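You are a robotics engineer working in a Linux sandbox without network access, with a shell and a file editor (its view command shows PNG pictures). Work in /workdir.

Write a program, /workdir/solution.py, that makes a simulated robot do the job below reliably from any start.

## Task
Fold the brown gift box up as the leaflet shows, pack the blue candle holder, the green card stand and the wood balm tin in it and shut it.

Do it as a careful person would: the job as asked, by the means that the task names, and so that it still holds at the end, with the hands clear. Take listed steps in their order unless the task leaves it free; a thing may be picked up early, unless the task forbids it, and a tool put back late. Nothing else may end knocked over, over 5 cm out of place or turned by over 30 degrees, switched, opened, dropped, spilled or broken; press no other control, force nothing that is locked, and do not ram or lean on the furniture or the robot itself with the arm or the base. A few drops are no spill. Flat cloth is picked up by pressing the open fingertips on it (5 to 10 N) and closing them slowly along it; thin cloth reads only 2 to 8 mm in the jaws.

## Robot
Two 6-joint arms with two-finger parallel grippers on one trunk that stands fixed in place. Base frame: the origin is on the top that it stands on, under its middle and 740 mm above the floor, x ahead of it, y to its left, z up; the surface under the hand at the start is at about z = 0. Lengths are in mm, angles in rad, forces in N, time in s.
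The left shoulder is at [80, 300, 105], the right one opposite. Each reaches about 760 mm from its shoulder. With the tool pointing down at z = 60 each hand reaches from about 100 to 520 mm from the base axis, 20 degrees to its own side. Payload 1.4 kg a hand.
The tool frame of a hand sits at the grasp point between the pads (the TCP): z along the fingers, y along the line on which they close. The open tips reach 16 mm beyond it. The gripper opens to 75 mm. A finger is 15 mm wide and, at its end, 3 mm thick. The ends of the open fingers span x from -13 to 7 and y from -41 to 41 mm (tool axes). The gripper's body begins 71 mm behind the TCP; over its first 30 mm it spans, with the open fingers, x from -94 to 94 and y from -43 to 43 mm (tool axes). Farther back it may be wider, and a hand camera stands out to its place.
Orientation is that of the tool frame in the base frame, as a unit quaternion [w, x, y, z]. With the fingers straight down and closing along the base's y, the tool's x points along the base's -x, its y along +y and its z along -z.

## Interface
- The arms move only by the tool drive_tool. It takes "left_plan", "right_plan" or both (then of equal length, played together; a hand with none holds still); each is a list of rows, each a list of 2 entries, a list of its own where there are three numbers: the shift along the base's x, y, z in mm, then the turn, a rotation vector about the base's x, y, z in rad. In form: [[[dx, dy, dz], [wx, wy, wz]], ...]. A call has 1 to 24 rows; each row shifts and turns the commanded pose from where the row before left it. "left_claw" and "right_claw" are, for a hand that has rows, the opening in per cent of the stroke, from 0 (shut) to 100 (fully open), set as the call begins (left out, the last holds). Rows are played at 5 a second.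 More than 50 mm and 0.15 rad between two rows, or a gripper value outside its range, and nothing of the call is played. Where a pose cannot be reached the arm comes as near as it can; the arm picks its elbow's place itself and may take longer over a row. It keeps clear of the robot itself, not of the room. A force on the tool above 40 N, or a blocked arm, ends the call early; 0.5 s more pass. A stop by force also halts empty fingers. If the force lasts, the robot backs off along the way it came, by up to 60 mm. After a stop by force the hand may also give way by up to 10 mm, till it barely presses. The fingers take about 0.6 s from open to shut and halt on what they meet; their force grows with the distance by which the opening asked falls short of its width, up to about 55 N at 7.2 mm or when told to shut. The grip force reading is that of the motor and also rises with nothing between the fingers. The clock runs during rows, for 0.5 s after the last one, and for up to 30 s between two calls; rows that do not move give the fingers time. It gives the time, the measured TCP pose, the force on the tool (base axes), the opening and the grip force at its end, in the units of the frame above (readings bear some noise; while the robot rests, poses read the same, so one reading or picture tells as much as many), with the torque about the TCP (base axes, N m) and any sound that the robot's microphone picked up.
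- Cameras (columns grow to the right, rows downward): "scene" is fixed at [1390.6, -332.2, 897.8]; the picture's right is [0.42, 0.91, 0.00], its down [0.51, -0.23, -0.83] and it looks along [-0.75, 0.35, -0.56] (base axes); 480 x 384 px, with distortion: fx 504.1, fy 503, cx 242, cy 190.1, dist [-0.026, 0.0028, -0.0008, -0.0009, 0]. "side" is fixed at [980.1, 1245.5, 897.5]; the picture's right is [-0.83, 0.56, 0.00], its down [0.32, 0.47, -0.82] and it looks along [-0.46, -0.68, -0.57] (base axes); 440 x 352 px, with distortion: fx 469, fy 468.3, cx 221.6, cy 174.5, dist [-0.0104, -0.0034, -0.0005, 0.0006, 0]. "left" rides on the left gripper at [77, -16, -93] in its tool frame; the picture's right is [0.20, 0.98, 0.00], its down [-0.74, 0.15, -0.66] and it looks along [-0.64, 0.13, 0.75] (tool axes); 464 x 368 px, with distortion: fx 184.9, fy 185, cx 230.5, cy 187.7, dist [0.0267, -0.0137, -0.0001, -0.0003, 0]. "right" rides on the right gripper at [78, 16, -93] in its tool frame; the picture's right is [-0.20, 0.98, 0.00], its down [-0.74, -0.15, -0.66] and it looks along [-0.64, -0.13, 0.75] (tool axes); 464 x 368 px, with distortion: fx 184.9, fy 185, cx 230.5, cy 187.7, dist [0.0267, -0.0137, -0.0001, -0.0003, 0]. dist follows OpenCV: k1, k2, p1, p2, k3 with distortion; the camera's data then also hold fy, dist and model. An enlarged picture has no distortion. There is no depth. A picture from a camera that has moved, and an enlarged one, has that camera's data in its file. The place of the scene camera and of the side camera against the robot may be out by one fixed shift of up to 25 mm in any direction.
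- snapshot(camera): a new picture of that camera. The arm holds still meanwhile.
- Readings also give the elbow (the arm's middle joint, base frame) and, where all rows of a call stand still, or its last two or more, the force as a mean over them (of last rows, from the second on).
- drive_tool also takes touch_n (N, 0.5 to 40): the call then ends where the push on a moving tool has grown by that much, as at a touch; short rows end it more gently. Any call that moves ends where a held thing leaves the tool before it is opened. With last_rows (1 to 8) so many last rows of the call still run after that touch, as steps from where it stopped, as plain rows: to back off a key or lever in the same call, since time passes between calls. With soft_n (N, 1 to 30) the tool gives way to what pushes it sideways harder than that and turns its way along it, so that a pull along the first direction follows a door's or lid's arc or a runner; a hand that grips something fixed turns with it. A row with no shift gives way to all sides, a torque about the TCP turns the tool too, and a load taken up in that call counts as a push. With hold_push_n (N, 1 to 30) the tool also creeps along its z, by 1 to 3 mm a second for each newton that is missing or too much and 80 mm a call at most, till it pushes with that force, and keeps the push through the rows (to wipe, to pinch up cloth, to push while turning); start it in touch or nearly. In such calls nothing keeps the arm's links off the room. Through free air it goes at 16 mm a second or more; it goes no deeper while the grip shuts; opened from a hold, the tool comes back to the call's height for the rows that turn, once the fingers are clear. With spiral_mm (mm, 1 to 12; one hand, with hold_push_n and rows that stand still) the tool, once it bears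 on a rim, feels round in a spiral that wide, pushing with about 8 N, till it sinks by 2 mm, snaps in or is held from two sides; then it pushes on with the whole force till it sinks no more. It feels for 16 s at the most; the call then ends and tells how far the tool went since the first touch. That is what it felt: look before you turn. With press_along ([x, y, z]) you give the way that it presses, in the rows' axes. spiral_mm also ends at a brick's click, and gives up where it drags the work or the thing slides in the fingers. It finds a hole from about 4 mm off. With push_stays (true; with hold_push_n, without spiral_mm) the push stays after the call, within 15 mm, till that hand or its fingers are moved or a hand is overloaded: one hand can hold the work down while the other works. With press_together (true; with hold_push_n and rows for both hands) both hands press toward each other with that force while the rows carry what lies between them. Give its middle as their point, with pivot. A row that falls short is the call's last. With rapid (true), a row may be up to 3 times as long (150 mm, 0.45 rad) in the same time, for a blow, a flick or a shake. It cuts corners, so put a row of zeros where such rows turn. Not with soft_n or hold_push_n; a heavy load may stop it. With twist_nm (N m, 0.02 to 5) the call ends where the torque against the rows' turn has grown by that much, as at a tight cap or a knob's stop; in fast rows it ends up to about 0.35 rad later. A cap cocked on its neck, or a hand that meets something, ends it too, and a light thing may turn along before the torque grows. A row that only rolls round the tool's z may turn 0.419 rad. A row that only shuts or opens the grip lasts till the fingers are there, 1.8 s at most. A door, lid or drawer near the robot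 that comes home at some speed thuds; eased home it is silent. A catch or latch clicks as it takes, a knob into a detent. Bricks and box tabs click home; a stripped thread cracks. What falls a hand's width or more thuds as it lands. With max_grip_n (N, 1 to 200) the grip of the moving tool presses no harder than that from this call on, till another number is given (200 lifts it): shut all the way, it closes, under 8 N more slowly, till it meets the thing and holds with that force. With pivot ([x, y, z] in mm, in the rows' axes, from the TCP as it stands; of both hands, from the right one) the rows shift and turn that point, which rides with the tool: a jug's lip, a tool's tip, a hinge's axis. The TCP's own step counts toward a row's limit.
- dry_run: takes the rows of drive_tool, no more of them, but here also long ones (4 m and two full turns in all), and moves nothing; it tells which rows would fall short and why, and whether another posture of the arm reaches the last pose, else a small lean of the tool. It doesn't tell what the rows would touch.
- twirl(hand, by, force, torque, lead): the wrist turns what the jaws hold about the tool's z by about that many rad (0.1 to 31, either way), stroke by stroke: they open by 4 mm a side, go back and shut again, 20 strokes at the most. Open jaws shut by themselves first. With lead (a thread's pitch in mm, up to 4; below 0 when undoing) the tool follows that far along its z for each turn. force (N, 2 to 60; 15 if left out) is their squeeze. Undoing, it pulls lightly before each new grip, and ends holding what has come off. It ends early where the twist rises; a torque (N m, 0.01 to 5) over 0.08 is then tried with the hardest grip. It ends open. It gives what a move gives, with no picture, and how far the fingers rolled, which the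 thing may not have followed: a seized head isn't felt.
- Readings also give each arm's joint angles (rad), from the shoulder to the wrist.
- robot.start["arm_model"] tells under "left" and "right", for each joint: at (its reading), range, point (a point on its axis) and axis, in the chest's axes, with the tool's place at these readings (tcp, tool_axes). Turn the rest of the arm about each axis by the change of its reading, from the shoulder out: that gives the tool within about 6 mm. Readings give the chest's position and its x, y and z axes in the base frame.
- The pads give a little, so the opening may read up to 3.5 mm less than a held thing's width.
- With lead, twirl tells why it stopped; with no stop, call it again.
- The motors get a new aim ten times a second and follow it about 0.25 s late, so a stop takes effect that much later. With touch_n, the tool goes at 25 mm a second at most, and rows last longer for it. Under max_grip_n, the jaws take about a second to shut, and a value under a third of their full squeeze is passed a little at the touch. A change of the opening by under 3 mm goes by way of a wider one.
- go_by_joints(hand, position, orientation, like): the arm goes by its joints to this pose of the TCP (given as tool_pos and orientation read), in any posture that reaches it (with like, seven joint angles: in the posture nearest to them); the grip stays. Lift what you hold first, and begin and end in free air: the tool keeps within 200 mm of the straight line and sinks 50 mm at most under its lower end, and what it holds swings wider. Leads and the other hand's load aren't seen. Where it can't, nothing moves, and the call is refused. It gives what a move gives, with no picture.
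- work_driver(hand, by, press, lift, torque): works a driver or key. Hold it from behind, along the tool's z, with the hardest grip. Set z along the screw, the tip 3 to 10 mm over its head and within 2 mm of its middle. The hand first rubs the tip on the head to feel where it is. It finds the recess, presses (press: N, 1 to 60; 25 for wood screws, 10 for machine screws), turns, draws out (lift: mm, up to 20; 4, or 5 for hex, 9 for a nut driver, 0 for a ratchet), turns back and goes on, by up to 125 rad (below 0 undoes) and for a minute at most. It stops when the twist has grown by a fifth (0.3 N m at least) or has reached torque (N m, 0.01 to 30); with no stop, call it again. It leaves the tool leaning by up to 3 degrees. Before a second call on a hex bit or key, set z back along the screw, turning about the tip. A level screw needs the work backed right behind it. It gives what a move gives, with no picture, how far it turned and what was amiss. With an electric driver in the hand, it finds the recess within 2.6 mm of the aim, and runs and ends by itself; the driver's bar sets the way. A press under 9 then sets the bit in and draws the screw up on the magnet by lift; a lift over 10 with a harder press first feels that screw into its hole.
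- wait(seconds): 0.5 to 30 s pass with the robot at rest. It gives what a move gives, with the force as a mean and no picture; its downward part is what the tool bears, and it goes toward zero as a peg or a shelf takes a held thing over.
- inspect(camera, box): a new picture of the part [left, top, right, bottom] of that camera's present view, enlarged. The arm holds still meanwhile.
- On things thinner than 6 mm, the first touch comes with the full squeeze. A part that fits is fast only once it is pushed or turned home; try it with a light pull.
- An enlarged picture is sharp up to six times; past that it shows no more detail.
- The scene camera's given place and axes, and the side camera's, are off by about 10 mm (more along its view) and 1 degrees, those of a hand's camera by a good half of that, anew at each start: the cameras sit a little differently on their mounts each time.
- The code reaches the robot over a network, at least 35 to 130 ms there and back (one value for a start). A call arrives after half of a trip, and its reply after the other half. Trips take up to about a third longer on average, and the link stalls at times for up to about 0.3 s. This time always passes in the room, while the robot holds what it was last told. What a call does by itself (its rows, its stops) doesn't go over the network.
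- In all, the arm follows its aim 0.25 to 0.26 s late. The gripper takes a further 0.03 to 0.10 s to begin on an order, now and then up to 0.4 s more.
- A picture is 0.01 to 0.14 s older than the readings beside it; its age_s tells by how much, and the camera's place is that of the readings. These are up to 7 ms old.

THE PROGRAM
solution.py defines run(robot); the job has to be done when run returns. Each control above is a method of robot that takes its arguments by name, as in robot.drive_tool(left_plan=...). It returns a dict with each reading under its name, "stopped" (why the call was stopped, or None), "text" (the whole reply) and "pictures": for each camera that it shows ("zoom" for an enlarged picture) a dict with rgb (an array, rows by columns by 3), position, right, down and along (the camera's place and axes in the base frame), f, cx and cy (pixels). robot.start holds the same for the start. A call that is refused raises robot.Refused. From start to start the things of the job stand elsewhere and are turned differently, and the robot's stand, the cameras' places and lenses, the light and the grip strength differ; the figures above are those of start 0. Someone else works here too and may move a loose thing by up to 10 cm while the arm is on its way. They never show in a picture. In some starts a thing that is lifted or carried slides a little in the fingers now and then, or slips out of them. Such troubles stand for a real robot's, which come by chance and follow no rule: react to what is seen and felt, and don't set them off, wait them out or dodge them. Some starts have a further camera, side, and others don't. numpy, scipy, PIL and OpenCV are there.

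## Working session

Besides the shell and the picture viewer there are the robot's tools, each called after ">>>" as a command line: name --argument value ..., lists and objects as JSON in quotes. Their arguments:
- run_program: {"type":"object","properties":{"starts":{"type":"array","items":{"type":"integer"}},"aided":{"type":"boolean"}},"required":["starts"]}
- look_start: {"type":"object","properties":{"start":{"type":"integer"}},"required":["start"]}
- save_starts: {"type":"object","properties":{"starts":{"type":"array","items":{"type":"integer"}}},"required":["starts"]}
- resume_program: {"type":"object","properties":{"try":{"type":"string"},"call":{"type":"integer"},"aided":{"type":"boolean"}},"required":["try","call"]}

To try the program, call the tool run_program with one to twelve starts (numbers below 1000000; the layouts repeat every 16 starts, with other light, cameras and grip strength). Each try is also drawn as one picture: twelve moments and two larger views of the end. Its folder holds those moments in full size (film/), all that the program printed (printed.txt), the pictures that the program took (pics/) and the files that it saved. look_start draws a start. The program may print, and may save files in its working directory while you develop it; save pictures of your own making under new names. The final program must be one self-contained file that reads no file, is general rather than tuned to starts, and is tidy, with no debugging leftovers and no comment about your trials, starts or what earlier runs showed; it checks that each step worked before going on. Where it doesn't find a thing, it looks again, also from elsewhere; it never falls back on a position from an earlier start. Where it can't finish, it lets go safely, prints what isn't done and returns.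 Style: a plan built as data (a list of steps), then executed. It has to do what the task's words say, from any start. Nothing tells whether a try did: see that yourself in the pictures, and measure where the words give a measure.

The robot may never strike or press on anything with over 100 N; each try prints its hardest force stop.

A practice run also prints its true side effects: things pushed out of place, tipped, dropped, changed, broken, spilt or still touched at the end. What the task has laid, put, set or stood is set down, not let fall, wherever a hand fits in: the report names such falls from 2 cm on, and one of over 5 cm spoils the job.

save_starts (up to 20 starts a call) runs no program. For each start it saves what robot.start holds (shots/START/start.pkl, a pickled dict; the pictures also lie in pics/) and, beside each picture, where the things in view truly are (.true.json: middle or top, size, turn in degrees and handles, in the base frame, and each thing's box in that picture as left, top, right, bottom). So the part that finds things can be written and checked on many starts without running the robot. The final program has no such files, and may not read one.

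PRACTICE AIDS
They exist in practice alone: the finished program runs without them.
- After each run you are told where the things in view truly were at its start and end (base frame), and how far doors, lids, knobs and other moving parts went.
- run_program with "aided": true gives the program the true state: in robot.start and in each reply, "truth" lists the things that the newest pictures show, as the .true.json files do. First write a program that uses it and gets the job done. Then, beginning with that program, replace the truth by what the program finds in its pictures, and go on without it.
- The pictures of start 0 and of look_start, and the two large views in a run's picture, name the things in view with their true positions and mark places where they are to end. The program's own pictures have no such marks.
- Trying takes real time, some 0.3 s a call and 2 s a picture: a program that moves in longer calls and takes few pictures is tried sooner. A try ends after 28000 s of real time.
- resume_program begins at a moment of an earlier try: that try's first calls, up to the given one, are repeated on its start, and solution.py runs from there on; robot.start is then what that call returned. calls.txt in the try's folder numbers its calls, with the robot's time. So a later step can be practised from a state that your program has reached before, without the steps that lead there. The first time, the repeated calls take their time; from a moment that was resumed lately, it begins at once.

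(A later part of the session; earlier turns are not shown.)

View /workdir/pics/m0.png

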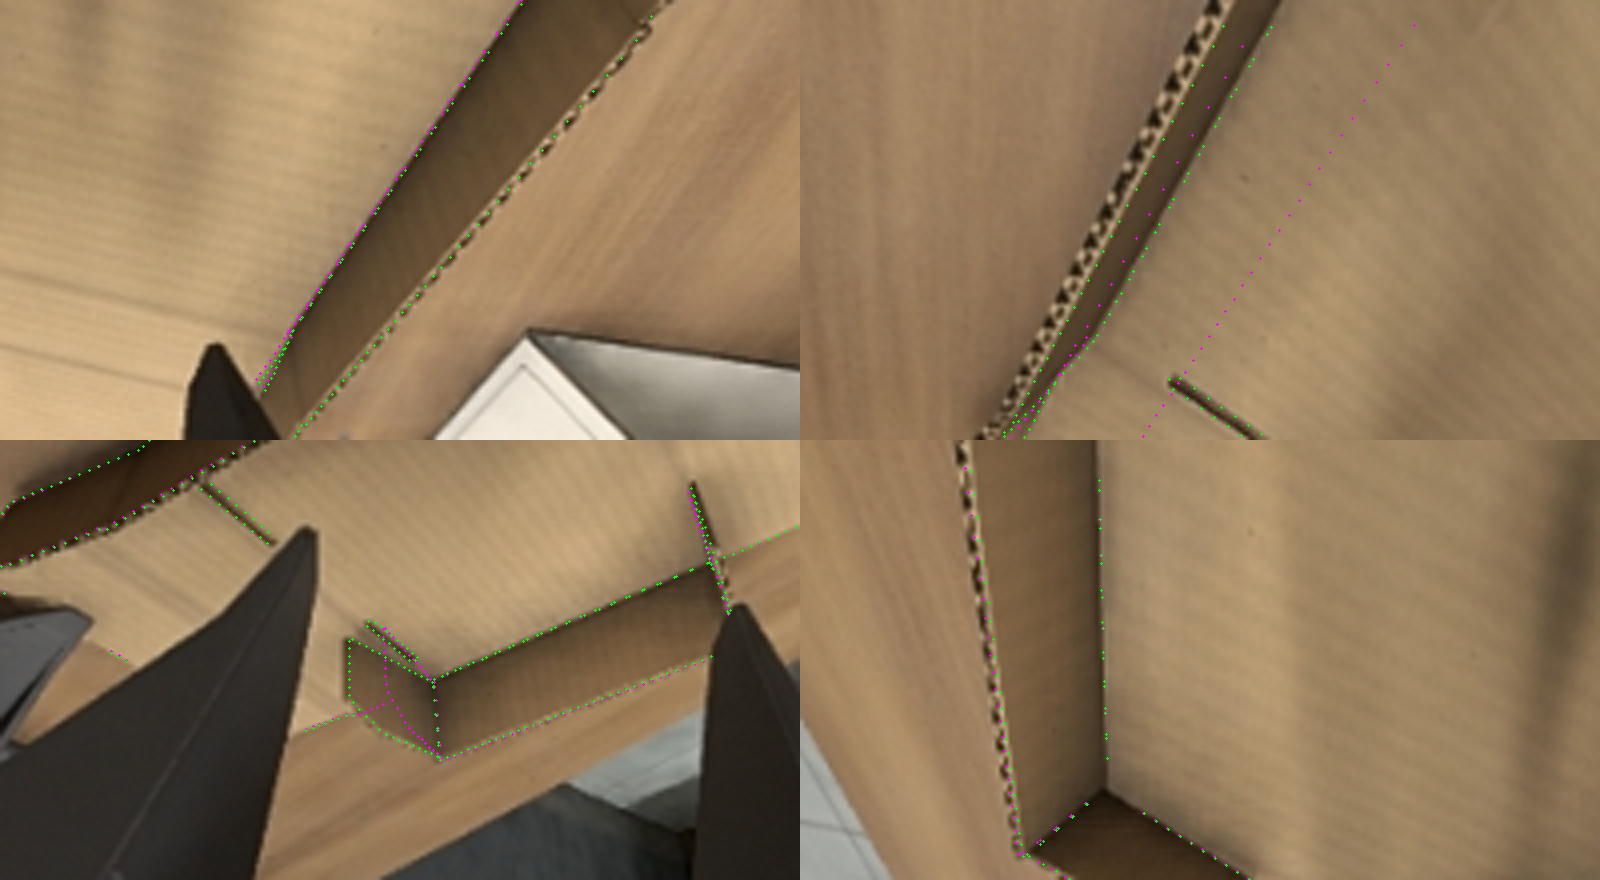

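```bash
cd /workdir; wc -l src/*.py dev/*.py; cat src/10_base.py src/20_carton.py src/30_see.py
```

```text
   223 src/10_base.py
   128 src/20_carton.py
    24 src/30_see.py
   195 src/32_match.py
    14 src/34_measure.py
   136 src/40_move.py
    62 src/50_look.py
   330 src/60_fold.py
   128 src/70_pack.py
   103 src/90_plan.py
    17 dev/body.py
     3 dev/build.py
    25 dev/data.py
    10 dev/draw.py
     6 dev/ed.py
    19 dev/evalfit.py
    33 dev/exp.py
    60 dev/fake.py
     8 dev/film.py
   117 dev/harness.py
    15 dev/mont.py
    14 dev/showfit.py
  1343 dev/sol.py
   742 dev/sol_old.py
    41 dev/spy.py
  3796 total
"""Folds the gift box, packs the candle holder, the card stand and the balm tin, and shuts it.

Lengths are in mm, forces in N, fold angles in degrees and joint angles in rad.
Poses are 4 x 4 matrices.
"""
import re
from collections import namedtuple
from contextlib import suppress
from functools import lru_cache

import cv2
import numpy as np
from scipy.optimize import least_squares
from scipy.spatial.transform import Rotation

X, Y, Z = np.eye(3)
LEFT, RIGHT = "left", "right"


class Trouble(Exception):
    """A step did not work."""


# ---------------------------------------------------------------- geometry

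def sin(degrees):
    return np.sin(np.radians(degrees))


def cos(degrees):
    return np.cos(np.radians(degrees))


def bearing(vector):
    return np.degrees(np.arctan2(vector[1], vector[0]))


def wrapped(degrees, period=360):
    return (degrees + period / 2) % period - period / 2


def stages(start, end, step):
    """Values from just after start up to end, at most a step apart."""
    return np.linspace(start, end, int(abs(end - start) / step) + 2)[1:]


def unit(vector):
    vector = np.asarray(vector, float)
    return vector / (np.linalg.norm(vector, axis=-1, keepdims=True) + 1e-12)


def cross(a, b):
    a, b = np.asarray(a), np.asarray(b)
    return a[..., [1, 2, 0]] * b[..., [2, 0, 1]] - a[..., [2, 0, 1]] * b[..., [1, 2, 0]]


def pose(position=(0, 0, 0), axes=np.eye(3)):
    result = np.eye(4)
    result[:3, :3], result[:3, 3] = axes, position
    return result


def shift(x=0, y=0, z=0):
    return pose((x, y, z))


def turn(axis, degrees, point=(0, 0, 0)):
    """The rotation about a line through a point."""
    x, y, z = axis
    skew = np.array([[0, -z, y], [z, 0, -x], [-y, x, 0]])
    angle = np.radians(degrees)
    axes = np.eye(3) + np.sin(angle) * skew + (1 - np.cos(angle)) * skew @ skew
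    return pose(point - axes @ point, axes)


def twist(six):
    return pose(six[:3], Rotation.from_rotvec(six[3:]).as_matrix())


def untwist(frame):
    return np.r_[frame[:3, 3], Rotation.from_matrix(frame[:3, :3]).as_rotvec()]


def inverse(frame):
    return pose(-frame[:3, :3].T @ frame[:3, 3], frame[:3, :3].T)


def carry(frame, points):
    return np.asarray(points, float) @ frame[:3, :3].T + frame[:3, 3]


def difference(start, end):
    """Shift and rotation vector, in the outer axes, that lead from one pose to another."""
    return untwist(pose(end[:3, 3] - start[:3, 3], end[:3, :3] @ start[:3, :3].T))


def advance(frame, six):
    return pose(frame[:3, 3] + six[:3], twist(six)[:3, :3] @ frame[:3, :3])


def squared_up(columns):
    return Rotation.from_matrix(np.array(columns, float).T).as_matrix()


def on_table(x, y, heading):
    return shift(x, y) @ turn(Z, heading)


DOWN = turn(Y, 180)


# ---------------------------------------------------------------- arms

JOINTS = [0, 1, 3, 4, 5, 6]
STIFFNESS = np.array([200, 200, 200, 16, 14, 12])  # N m per rad
WRIST_PLAY = 0.0042  # rad to either side
WRIST_ROOM = 0.06  # rad kept off the end of the wrist's pitch
STRETCHED = 0.3  # rad of the elbow, under which the arm is too nearly straight
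TIP = 16  # from the TCP to the fingertips
OPEN = 75
# Spread of what the readings hide: joint offsets, the arm's mount and the camera's mount.
ERROR_SPREAD = np.r_[0.008, 0.012, 0.008, [0.035] * 3, [4] * 3, [0.011] * 3, [4] * 3, [0.007] * 3]


class Arm:
    """Kinematics of one arm, with the errors that its readings do not show."""

    def __init__(self, start, side):
        model, chest = start["arm_model"][side], np.array(start["chest position"])
        self.side = side
        self.home = np.array(model["at"])[JOINTS]
        self.limits = np.array(model["range"])[JOINTS]
        self.points = np.array(model["point"])[JOINTS] + chest
        self.axes = unit(np.array(model["axis"])[JOINTS])
        self.tool = pose(np.array(model["tcp"]) + chest, squared_up(model["tool_axes"]))
        self.errors = np.zeros(len(ERROR_SPREAD))
        self.take(start)
        self.aim = self.joints
        self.mount = inverse(self.forward(self.joints)) @ View(start["pictures"][side]).frame

    def take(self, reply):
        w, *xyz = reply[self.side + "_orientation"]
        tool = pose(reply[self.side + "_tool_pos"], Rotation.from_quat([*xyz, w]).as_matrix())
        self.joints = self.solve(tool, np.array(reply[self.side + "_joint angles"])[JOINTS])
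        self.opening = reply[self.side + "_opening"]
        self.force = np.array(reply[self.side + "_contact_force"])

    def chain(self, joints):
        """The tool's pose, and a point on and the direction of each joint's axis."""
        frame, points, axes = np.eye(4), [], []
        for point, axis, angle in zip(self.points, self.axes, np.degrees(joints - self.home)):
            points.append(carry(frame, point))
            axes.append(frame[:3, :3] @ axis)
            frame = frame @ turn(axis, angle, point)
        return frame @ self.tool, np.array(points), np.array(axes)

    def forward(self, joints):
        return self.chain(joints)[0]

    def solve(self, target, joints):
        for _ in range(60):
            tool, points, axes = self.chain(joints)
            miss = difference(tool, target) * [1, 1, 1, 200, 200, 200]
            if np.linalg.norm(miss) < 0.03:
                break
            slope = np.hstack([cross(axes, tool[:3, 3] - points), 200 * axes])
            step = np.linalg.solve(slope @ slope.T + 20 * np.eye(6), slope @ miss)
            joints = joints + step * min(1, 0.4 / np.abs(step).max())
        return joints

    def room(self, target):
        """By how many degrees the joints stay off their ends with the tool at a pose."""
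        joints = self.solve(inverse(self.stand) @ target, self.home)
        miss = np.linalg.norm(difference(self.stand @ self.forward(joints), target)[:3])
        joints = joints - self.errors[:6]
        return np.degrees(np.minimum(joints - self.limits[:, 0], self.limits[:, 1] - joints).min()) - 20 * miss

    def held(self, position, out=0, aside=0, roll=0):
        """The tool pointing down, leant away from the shoulder and aside, and rolled."""
        return (pose(position) @ turn(Z, bearing(position - self.points[0])) @ turn(Y, -out) @ turn(X, aside)
                @ turn(Z, roll) @ DOWN)

    def hidden(self, joints):
        """How far the links stand from what the motors read: offsets, and play taken up by weight."""
        tool, points, axes = self.chain(joints)
        weight_at = 0.37 * points[5] + 0.63 * carry(tool, (-44, 0, -90))
        levers = (cross(weight_at - points[3:5], -Z) * axes[3:5]).sum(1)
        return self.errors[:6] + np.r_[0, 0, 0, WRIST_PLAY * np.tanh(levers / 5), 0]

    @property
    def stand(self):
        return pose(self.points[0]) @ twist(self.errors[6:12]) @ pose(-self.points[0])

    def true_tool(self, joints=None):
        joints = self.joints if joints is None else joints
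        return self.stand @ self.forward(joints + self.hidden(joints))

    def true_camera(self, joints):
        return self.true_tool(joints) @ self.mount @ twist(self.errors[12:])

    def order(self, target, near, force=(0, 0, 0)):
        """The motor angles at which the tool truly stands at a pose while its tips exert a force.

        Where the arm does not bend or stretch that far, the tool leans about its tips.
        """
        target = inverse(self.stand) @ target
        for _ in range(25):
            joints = self.solve(target, near)
            tool, points, axes = self.chain(joints)
            excess = joints[3] + max(0, -self.errors[3]) + WRIST_ROOM - self.limits[3, 1]
            if joints[2] < STRETCHED and joints[3] > 0.5:
                excess = max(excess, 0.06)
            if excess < 0.003:
                break
            target = turn(axes[3], -np.degrees(min(0.1, 0.6 * excess)), carry(target, TIP * Z)) @ target
        torques = cross(axes, carry(tool, TIP * Z) - points) @ np.asarray(force) / 1000
        motors = joints - self.hidden(joints)
        low, high = self.limits.T + [[0.01], [-0.01]]
        if np.linalg.norm(difference(tool, target)[:3]) > 8 or np.abs(motors - np.clip(motors, low, high)).max() > 0.15:
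            raise Trouble(f"the {self.side} hand does not reach there")
        return np.clip(motors + torques / STIFFNESS, low, high)


# ---------------------------------------------------------------- the carton

CARD = 3.0  # thickness


def both_halves(half):
    return half + [(u, -v) for u, v in reversed(half)]


def list_panels():
    """name: (parent, point on the crease, direction away from it, outline) on the flat blank.

    The origin is the middle of the floor; x leads to the front wall and y to the side marked +.
    """
    panels = {
        "floor": (None, (0, 0), (1, 0), both_halves([(81.5, 86.5), (-81.5, 86.5)])),
        "front": ("floor", (81.5, 0), (1, 0), both_halves([(130.7, 88.2), (81.5, 88.2)])),
        "top": ("front", (130.7, 0), (1, 0), both_halves([(137.4, 84), (130.7, 84)])),
        "inner": ("top", (137.4, 0), (1, 0),
                  both_halves([(184, 30), (187, 32), (187, 64), (184, 66), (184, 81.3), (137.4, 84)])),
        "back": ("floor", (-81.5, 0), (-1, 0), both_halves([(-81.5, 86.6), (-131, 86.6)])),
        "lid": ("back", (-131, 0), (-1, 0), both_halves([(-131, 82.3), (-282.5, 82.3)])),
        "flap": ("lid", (-282.5, 0), (-1, 0), both_halves([(-282.5, 77), (-322.8, 65.5)])),
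    }
    paired = {
        "side": ("floor", (0, 86.5), (0, 1), [(78.4, 86.5), (78.4, 135.8), (-78.4, 135.8), (-78.4, 86.5)]),
        "front ear": ("side", (78.4, 86.5), (1, 0),
                      [(78.4, 90), (137.7, 90), (137.7, 124), (118, 133.7), (78.4, 133.7)]),
        "back ear": ("side", (-78.4, 86.5), (-1, 0),
                     [(-78.4, 133.7), (-114.5, 133.7), (-134, 123.7), (-134, 90), (-78.4, 90)]),
        "wing": ("lid", (-206, 82.3), (0, 1),
                 [(-137, 82.3), (-138.6, 90.5), (-144, 99), (-153, 107), (-165.5, 115.5), (-181.4, 123),
                  (-260, 123), (-275.5, 82.3)]),
    }
    for mark, sign in (("+", 1), ("-", -1)):
        for name, (parent, (u, v), (du, dv), outline) in paired.items():
            panels[name + mark] = (parent + mark if parent in paired else parent, (u, sign * v),
                                   (du, sign * dv), [(a, sign * b) for a, b in outline][::sign])
    return panels


PANELS = list_panels()
NAMES = list(PANELS)
SLOTS = [[(72.6, v - 18.5), (72.6, v + 18.5), (77.3, v + 18.5), (77.3, v - 18.5)] for v in (48, -48)]


def depth(name):
    """How far a panel reaches out from its crease."""
    _, point, outward, outline = PANELS[name]
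    return ((np.array(outline) - point) @ outward).max()


@lru_cache(maxsize=256)
def bend(name, angle):
    _, point, outward, _ = PANELS[name]
    return turn(cross([*outward, 0], Z), angle, np.array([*point, CARD / 2]))


def carried_by(name):
    """The numbers of a panel and of all that hang on it."""
    return [NAMES.index(name)] + [i for child in PANELS if PANELS[child][0] == name for i in carried_by(child)]


class Blank:
    """The flat blank: which panel lies where, and points along the edges of the panels."""

    def __init__(self):
        self.map = np.full((1400, 1400), -1, np.int16)
        outlines = [(i, panel[3]) for i, panel in enumerate(PANELS.values())]
        for index, outline in outlines + [(-1, slot) for slot in SLOTS]:
            cv2.fillPoly(self.map, [np.round(2 * np.array(outline) + 700).astype(np.int32)], index)
        samples = []
        for index, outline in outlines + [(0, slot) for slot in SLOTS]:
            for a, b in zip(np.array(outline, float), np.roll(outline, -1, 0)):
                count = int(np.linalg.norm(b - a) / 4)
                samples += [(index, *(a + (b - a) * (k + 0.5) / count), CARD, *unit(b - a), 0) for k in range(count)]
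        samples = np.array(samples)
        beyond = self.panel_at(samples[:, 1:4] + cross(samples[:, 4:], Z))
        kept = (beyond < 0) | (np.arange(len(beyond)) % 2 == 0)
        self.owner, self.points, self.along = samples[kept, 0].astype(int), samples[kept, 1:4], samples[kept, 4:]
        self.outward = cross(self.along, Z)
        self.cut = beyond[kept] < 0
        self.crease = np.where(self.cut, 0, np.maximum(self.owner, beyond[kept]))

    def panel_at(self, points):
        cells = np.clip(np.round(2 * points[..., :2] + 700), 0, 1399).astype(int)
        return self.map[cells[..., 1], cells[..., 0]]


BLANK = Blank()


class Carton:
    """Where the carton lies and how far each crease is folded."""

    def __init__(self, place, folds=None):
        self.place = np.array(place, float)
        self.folds = dict(folds or dict.fromkeys(PANELS, 0.0))

    @property
    def frame(self):
        return on_table(*self.place)

    def at(self, u, v, z):
        return carry(self.frame, (u, v, z))

    def way(self, u, v, z):
        return self.frame[:3, :3] @ (u, v, z)

    def folded(self, folds):
        return Carton(self.place, {**self.folds, **folds})

    def panel(self, name, angle=None):
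        """Takes points of the flat blank to where this panel has them."""
        if name == "floor":
            return self.frame
        return self.panel(PANELS[name][0]) @ bend(name, self.folds[name] if angle is None else angle)

    def crease(self, name, angle=None):
        """A panel's own frame: origin on its crease, x out along it, z off its inner face."""
        _, point, outward, _ = PANELS[name]
        return self.panel(name, angle) @ shift(*point, CARD / 2) @ turn(Z, bearing(outward))

    def panels(self):
        frames = {"floor": self.frame}
        for name in NAMES[1:]:
            frames[name] = frames[PANELS[name][0]] @ bend(name, self.folds[name])
        return np.array(list(frames.values()))
# ---------------------------------------------------------------- seeing

class View:
    """A picture with its camera."""

    def __init__(self, picture):
        self.rgb = np.asarray(picture["rgb"], np.float32)
        self.frame = pose(picture["position"],
                          squared_up([picture["right"], picture["down"], picture["along"]]))
        self.focal = np.array([picture["f"], picture.get("fy", picture["f"])])
        self.centre = np.array([picture["cx"], picture["cy"]])
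        self.lens = np.array(picture.get("dist", np.zeros(5)))

    def pixels(self, points, frame=None):
        local = carry(inverse(self.frame if frame is None else frame), points)
        x, y = np.moveaxis(local[..., :2] / np.maximum(local[..., 2:], 1), -1, 0)
        k1, k2, p1, p2, k3 = self.lens
        rr = np.minimum(x * x + y * y, 3)
        xy = np.clip(x * y, -3, 3)
        gain = 1 + k1 * rr + k2 * rr ** 2 + k3 * rr ** 3
        return np.stack([x * gain + 2 * p1 * xy + p2 * (rr + 2 * np.minimum(x * x, 3)),
                         y * gain + 2 * p2 * xy + p1 * (rr + 2 * np.minimum(y * y, 3))], -1) * self.focal + self.centre
```

```bash
cd /workdir; cat src/32_match.py src/34_measure.py src/50_look.py
```

```text
def sample(image, pixels):
    pixels = pixels.astype(np.float32)
    return cv2.remap(image, pixels[..., 0], pixels[..., 1], cv2.INTER_LINEAR, borderValue=0)


def blur(image, width):
    return cv2.GaussianBlur(image.astype(np.float32), (0, 0), width)


class HandView(View):
    """A hand camera's picture, its colours balanced on the grey gripper at its lower edge."""

    def __init__(self, picture, arm):
        super().__init__(picture)
        self.arm = arm
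        self.joints = arm.solve(self.frame @ inverse(arm.mount), arm.joints)
        rows, columns = self.rgb.shape[:2]
        grey = self.rgb[int(0.82 * rows):, int(0.35 * columns):int(0.65 * columns)].mean((0, 1))
        self.log = np.log(blur(self.rgb * grey.mean() / grey, 0.6) + 8)
        red, green, blue = np.moveaxis(self.log, 2, 0)
        self.hue = green - 0.6 * red - 0.4 * blue  # higher on card than on wood
        self.tone = green + 2.5 * self.hue
        self.warm = blur(red - blue, 1.2) > 0.25
        robot = (~self.warm & (green < np.log(130))).astype(np.uint8)
        robot = cv2.morphologyEx(robot, cv2.MORPH_OPEN, np.ones((4, 4)))
        robot[[0, -1]] = robot[:, [0, -1]] = 1
        self.clear = 1 - cv2.dilate(robot, np.ones((9, 9))).astype(np.float32)

    @property
    def camera(self):
        return self.arm.true_camera(self.joints)


def search_blank(views):
    """The rough place of the flat blank: where its shape covers the most card colour."""
    cell, size = 5, 280
    grid = np.stack([*np.meshgrid(*[(np.arange(size) - size / 2) * cell] * 2), np.zeros((size, size))], -1)
    middle = np.mean([view.frame[:3, 3] for view in views], 0) * [1, 1, 0]
    votes = np.zeros((size, size), np.float32)
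    for view in views:
        hue = blur(view.hue, 2)
        wood, card = np.percentile(hue[view.warm], [12, 88])
        vote = np.where(view.warm, np.clip(2 * (hue - wood) / (card - wood) - 1, -1, 1), -1) * view.clear
        votes += sample(vote.astype(np.float32), view.pixels(grid + middle, view.camera))
    patch, found = grid[70:-69, 70:-69], []
    for heading in range(-180, 180, 3):
        shape = (BLANK.panel_at(carry(turn(Z, -heading), patch)) >= 0).astype(np.float32)
        _, score, _, (column, row) = cv2.minMaxLoc(cv2.matchTemplate(votes, shape, cv2.TM_CCORR))
        found.append((score, *(grid[row + 70, column + 70] + middle)[:2], heading))
    return Carton(max(found)[1:])


def placed(panels, owner, points):
    return np.einsum("nij,nj->ni", panels[owner, :3, :3], points) + panels[owner, :3, 3]


def in_panels(panels, points):
    """Points in the frame of each panel."""
    return (points - panels[:, None, :3, 3]) @ panels[:, :3, :3]


class Outline:
    """The points on the cut edges and folded creases of some panels that a picture should show."""

    def __init__(self, view, camera, carton, numbers=range(len(PANELS))):
        panels, bent = carton.panels(), np.array([carton.folds[name] for name in PANELS])[BLANK.crease]
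        picked = np.flatnonzero(np.isin(BLANK.owner, numbers) & (BLANK.cut | (bent > 22)))
        owner, outward, cut = BLANK.owner[picked], BLANK.outward[picked], BLANK.cut[picked]
        eyes = in_panels(panels, camera[:3, 3])
        eye = eyes[owner, 0]
        fillet = CARD / 2 * np.tan(np.radians(np.minimum(bent[picked, None], 120) / 2))
        flat = BLANK.points[picked] - np.where(eye[:, 2:] > CARD / 2, fillet * outward, CARD * Z)
        points = placed(panels, owner, flat)
        pixels, ahead, beyond = (view.pixels(placed(panels, owner, flat + step), camera)
                                 for step in (0, BLANK.along[picked], outward))
        across = unit(ahead - pixels)[:, ::-1] * [1, -1]
        across *= np.sign(((beyond - pixels) * across).sum(1, keepdims=True))
        darker_beyond = cut & ((points[:, 2] < 5) & (eye[:, 2] > 0) | ((unit(eye - flat) * outward).sum(1) > 0.4))
        seen = sample(view.clear, pixels[None])[0] > 0.5
        rays = in_panels(panels, points) - eyes
        for face in (0, CARD):
            part = (face - eyes[..., 2]) / (rays[..., 2] + 1e-9)
            met = BLANK.panel_at(eyes + part[..., None] * rays)
            seen &= ~((met == np.arange(len(met))[:, None]) & (met != owner) & (part > 0) & (part < 0.995)).any(0)
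        self.view, self.owner, self.flat, self.darker_beyond = view, owner[seen], flat[seen], darker_beyond[seen]
        self.pixels, self.across = pixels[seen], across[seen]

    def moved(self, camera, panels):
        """How far each point moves across its edge with another camera and other panels."""
        return ((self.view.pixels(placed(panels, self.owner, self.flat), camera) - self.pixels) * self.across).sum(1)

    def contrast(self, reach):
        """The step in tone at every half pixel across the edge, up to a reach to either side."""
        offsets = np.arange(-reach - 1, reach + 1.01, 0.5)
        if not len(self.owner):
            return np.zeros((0, len(offsets) - 4))
        line = self.pixels[:, None] + offsets[:, None] * self.across[:, None]
        along = self.across[:, None, ::-1] * [1.5, -1.5]
        tone = sum(sample(self.view.tone, line + k * along) for k in (-1, 0, 1)) / 3
        step = (tone[:, :-4] - tone[:, 4:]) * sample(self.view.clear, line)[:, 2:-2]
        return np.where(self.darker_beyond[:, None], step, np.abs(step))

    def evidence(self):
        return (np.tanh(self.contrast(1.5).max(1).clip(0) / 0.22) - 0.45).sum()


class Match:
    """Fits the carton's edges to pictures.

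    The unknowns are the cameras' errors, the carton's place and the named folds; each is given
    with its spread. The share is that of the edge points in sight for which an edge is found.
    """

    def __init__(self, views, carton, camera=(0.8, 0.003), place=(0.01, 0.01), folds=(), reaches=(36, 14, 4, 2.5, 2)):
        self.guess, self.names, self.starts = carton, folds, [view.camera for view in views]
        self.spread = np.r_[np.tile(np.repeat(camera, 3), len(views)), place[0], place, [4] * len(folds)]
        self.random = np.random.default_rng(0)
        state, self.share, self.count = np.zeros(len(self.spread)), 0.0, 0
        for reach in reaches:
            cameras, carton = self.scene(state)
            outlines = [Outline(view, camera, carton) for view, camera in zip(views, cameras)]
            strength = np.concatenate([outline.contrast(reach) for outline in outlines])
            if len(strength) < 20:
                break
            slope = np.array([self.moved(outlines, state + nudge) for nudge in np.eye(len(state)) / 100]).T * 100
            step = self.search if reach > 5 else self.refine
            state = state + step(state, slope, np.arange(-reach, reach + 0.01, 0.5), strength)
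        self.cameras, self.carton = self.scene(state)

    def scene(self, state):
        errors, place, folds = np.split(state * self.spread, 6 * len(self.starts) + np.array([0, 3]))
        carton = Carton(self.guess.place + place, self.guess.folds)
        for name, angle in zip(self.names, folds):
            carton.folds[name] += angle
        return list(map(advance, self.starts, errors.reshape(-1, 6))), carton

    def moved(self, outlines, state):
        cameras, carton = self.scene(state)
        panels = carton.panels()
        return np.concatenate([outline.moved(camera, panels) for outline, camera in zip(outlines, cameras)])

    def search(self, state, slope, offsets, strength):
        """A coarse step, by drawing guesses closer and closer round the best ones."""
        gain = np.clip((strength - 0.04) / 0.1, 0, 1).astype(np.float32)
        mean, spread = np.zeros(len(state)), (offsets[-1] / 36) ** 2 * np.eye(len(state))
        for width in np.geomspace(offsets[-1] / 3, 2, 7):
            soft = cv2.GaussianBlur(cv2.dilate(gain, np.ones((1, int(width) | 1))), (0, 1), width)
            soft[:, [0, -1]] = 0
            steps = self.random.multivariate_normal(mean, spread, 1500)
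            cells = np.clip(2 * (steps @ slope.T - offsets[0]) + 0.5, 0, len(offsets) - 1).astype(int)
            scores = soft[np.arange(len(soft)), cells].sum(1) - 0.5 * ((state + steps) ** 2).sum(1)
            best = steps[np.argsort(scores)[-60:]]
            mean, spread = best.mean(0), 1.5 * np.cov(best.T)
        return mean

    def refine(self, state, slope, offsets, strength):
        """A robust least-squares step toward the nearest edges."""
        rows = np.arange(len(strength))
        peak = np.clip(strength.argmax(1), 1, len(offsets) - 2)
        before, top, after = (strength[rows, peak + k] for k in (-1, 0, 1))
        found = (top > 0.05) & (top >= np.maximum(before, after))
        wanted = offsets[peak] + np.clip(0.25 * (before - after) / np.minimum(before - 2 * top + after, -1e-6), -1, 1)
        step = np.zeros(len(state))
        for _ in range(6):
            weights = 2 * found / (1 + (3 * (slope @ step - wanted) / offsets[-1]) ** 2) ** 2
            self.information = slope.T @ (slope * weights[:, None]) + np.eye(len(state))
            step = np.linalg.solve(self.information, slope.T @ (weights * wanted) - state)
        fits = found & (np.abs(slope @ step - wanted) < 1)
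        self.share, self.count = fits.mean(), fits.sum()
        return step

    @property
    def covariance(self):
        return np.linalg.inv(self.information) * np.outer(self.spread, self.spread)


def calibrate(arms, matches, carton):
    """Finds the arms' hidden errors and the blank's place from many views of the blank."""
    seen = [(view, inverse(match.carton.frame) @ match.cameras[0],
             np.linalg.inv(np.linalg.cholesky(4 * match.covariance[:6, :6] + np.diag([0.25] * 3 + [2e-6] * 3))))
            for view, match in matches]

    def misfit(unknowns):
        for arm, errors in zip(arms, unknowns[3:].reshape(len(arms), -1)):
            arm.errors = errors * ERROR_SPREAD
        frame = on_table(*unknowns[:3])
        misses = [scale @ difference(frame @ camera, view.camera) for view, camera, scale in seen]
        return np.r_[np.concatenate([miss / (1 + miss @ miss / 30) ** 0.25 for miss in misses]), unknowns[3:]]

    start = np.r_[carton.place, np.concatenate([arm.errors / ERROR_SPREAD for arm in arms])]
    best = least_squares(misfit, start, method="lm", x_scale="jac", ftol=1e-3).x
    misfit(best)
    return Carton(best[:3])


def measure(views, guess, loose, watched):
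    """The carton near a guess: its loose folds may have changed a little, the watched ones in any way."""
    match = Match(views, guess, place=(12, 4), reaches=(36, 14, 4, 2.5))
    if match.share < 0.3:
        return match
    carton = match.carton
    for name in loose:
        def evidence(angle):
            return sum(Outline(view, camera, carton.folded({name: angle}), carried_by(name)).evidence()
                       for view, camera in zip(views, match.cameras)) - abs(angle - guess.folds[name]) / 30

        angles = guess.folds[name] + 3.5 * (np.arange(-35, 36) if name in watched else np.arange(-8, 9))
        carton.folds[name] = max([guess.folds[name], *angles[(angles > -15) & (angles < 115)]], key=evidence)
    return Match(views, carton, place=(3, 1), folds=loose, reaches=(4, 2.5, 2))
# ---------------------------------------------------------------- looking

# Postures (position, lean out, lean aside, roll) that show the work area and bend every joint differently.
SURVEY = {
    LEFT: [((460, 370, 170), 25, -40, -90), ((410, 300, 130), 0, 20, -115), ((300, 220, 130), 10, 40, -105),
           ((340, 210, 110), 30, 0, -40), ((450, 240, 140), 15, 25, 5), ((470, 270, 140), 15, 5, -5),
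           ((330, 380, 110), 30, -35, 50), ((340, 240, 120), 15, -45, 100), ((400, 180, 90), -5, -15, 110),
           ((350, 310, 100), 30, 15, 50), ((460, 130, 150), 25, 40, 85), ((380, 280, 110), 55, 0, 110)],
    RIGHT: [((310, 130, 180), 50, 35, 90), ((540, 120, 170), 50, 35, 90), ((290, 190, 160), 30, 30, 75),
            ((380, 140, 120), 20, -5, 80), ((280, 170, 90), 20, -30, 65), ((350, 190, 100), 35, -25, 60),
            ((440, 120, 120), 50, 45, -90), ((320, 80, 170), 30, 35, -110), ((320, 100, 160), 15, 10, -110),
            ((370, 200, 200), 45, -25, -105), ((320, 120, 140), 65, -10, -95), ((320, 90, 150), 75, 40, -110)],
}
# Pairs of postures (lean out, lean aside, roll) from which the left hand looks; the later ones are second looks.
LOOKOUTS = [[(12, -8, -70), (12, 12, 70)], [(8, -18, -40), (8, 22, 40)], [(14, 10, -95), (14, -8, 95)]]


class Watcher:
    """Keeps track of the carton."""

    def __init__(self, robot):
        self.hands = Hands(robot)
        self.carton = None

    def picture(self, side):
        self.hands.wait()
        return HandView(self.hands.robot.snapshot(camera=side)["pictures"][side], self.hands.arms[side])

    def survey(self):
        """Finds the flat blank, and learns from it where the hands truly are."""
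        hands, views = self.hands, []
        for side, postures in SURVEY.items():
            for posture in postures:
                hands.swing(side, hands.arms[side].held(*posture), OPEN)
                views.append(self.picture(side))
            hands.park(side)
        self.carton = self.learn(views)

    def learn(self, views):
        carton = search_blank(views)
        return calibrate(list(self.hands.arms.values()), [Match(v, carton, camera=(12, .04)) for v in views], carton)

    def lookout(self, target, distance, posture):
        """The left tool where its camera sees a point well clear of the fingers."""
        arm = self.hands.arms[LEFT]
        tool = arm.held(target, *posture)
        return pose(target - carry(tool @ arm.mount @ turn(X, 20), distance * Z)) @ tool

    def look(self, *names):
        """Measures the carton anew, the named panels above all."""
        hands, views = self.hands, []
        middles = [self.carton.crease(name)[:3, 3] for name in names or ["floor"]]
        target = (self.carton.at(-20, 0, 40) + np.mean(middles, 0)) / 2
        tools = [self.lookout(target, 260, posture) for posture in LOOKOUTS[0]]
        for tool in sorted(tools, key=lambda tool: np.linalg.norm(difference(hands.goals[LEFT], tool)[3:])):
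            hands.swing(LEFT, tool, OPEN)
            if not views:
                hands.align(LEFT)
            views.append(self.picture(LEFT))
        self.carton = self.fit(views, names)
```

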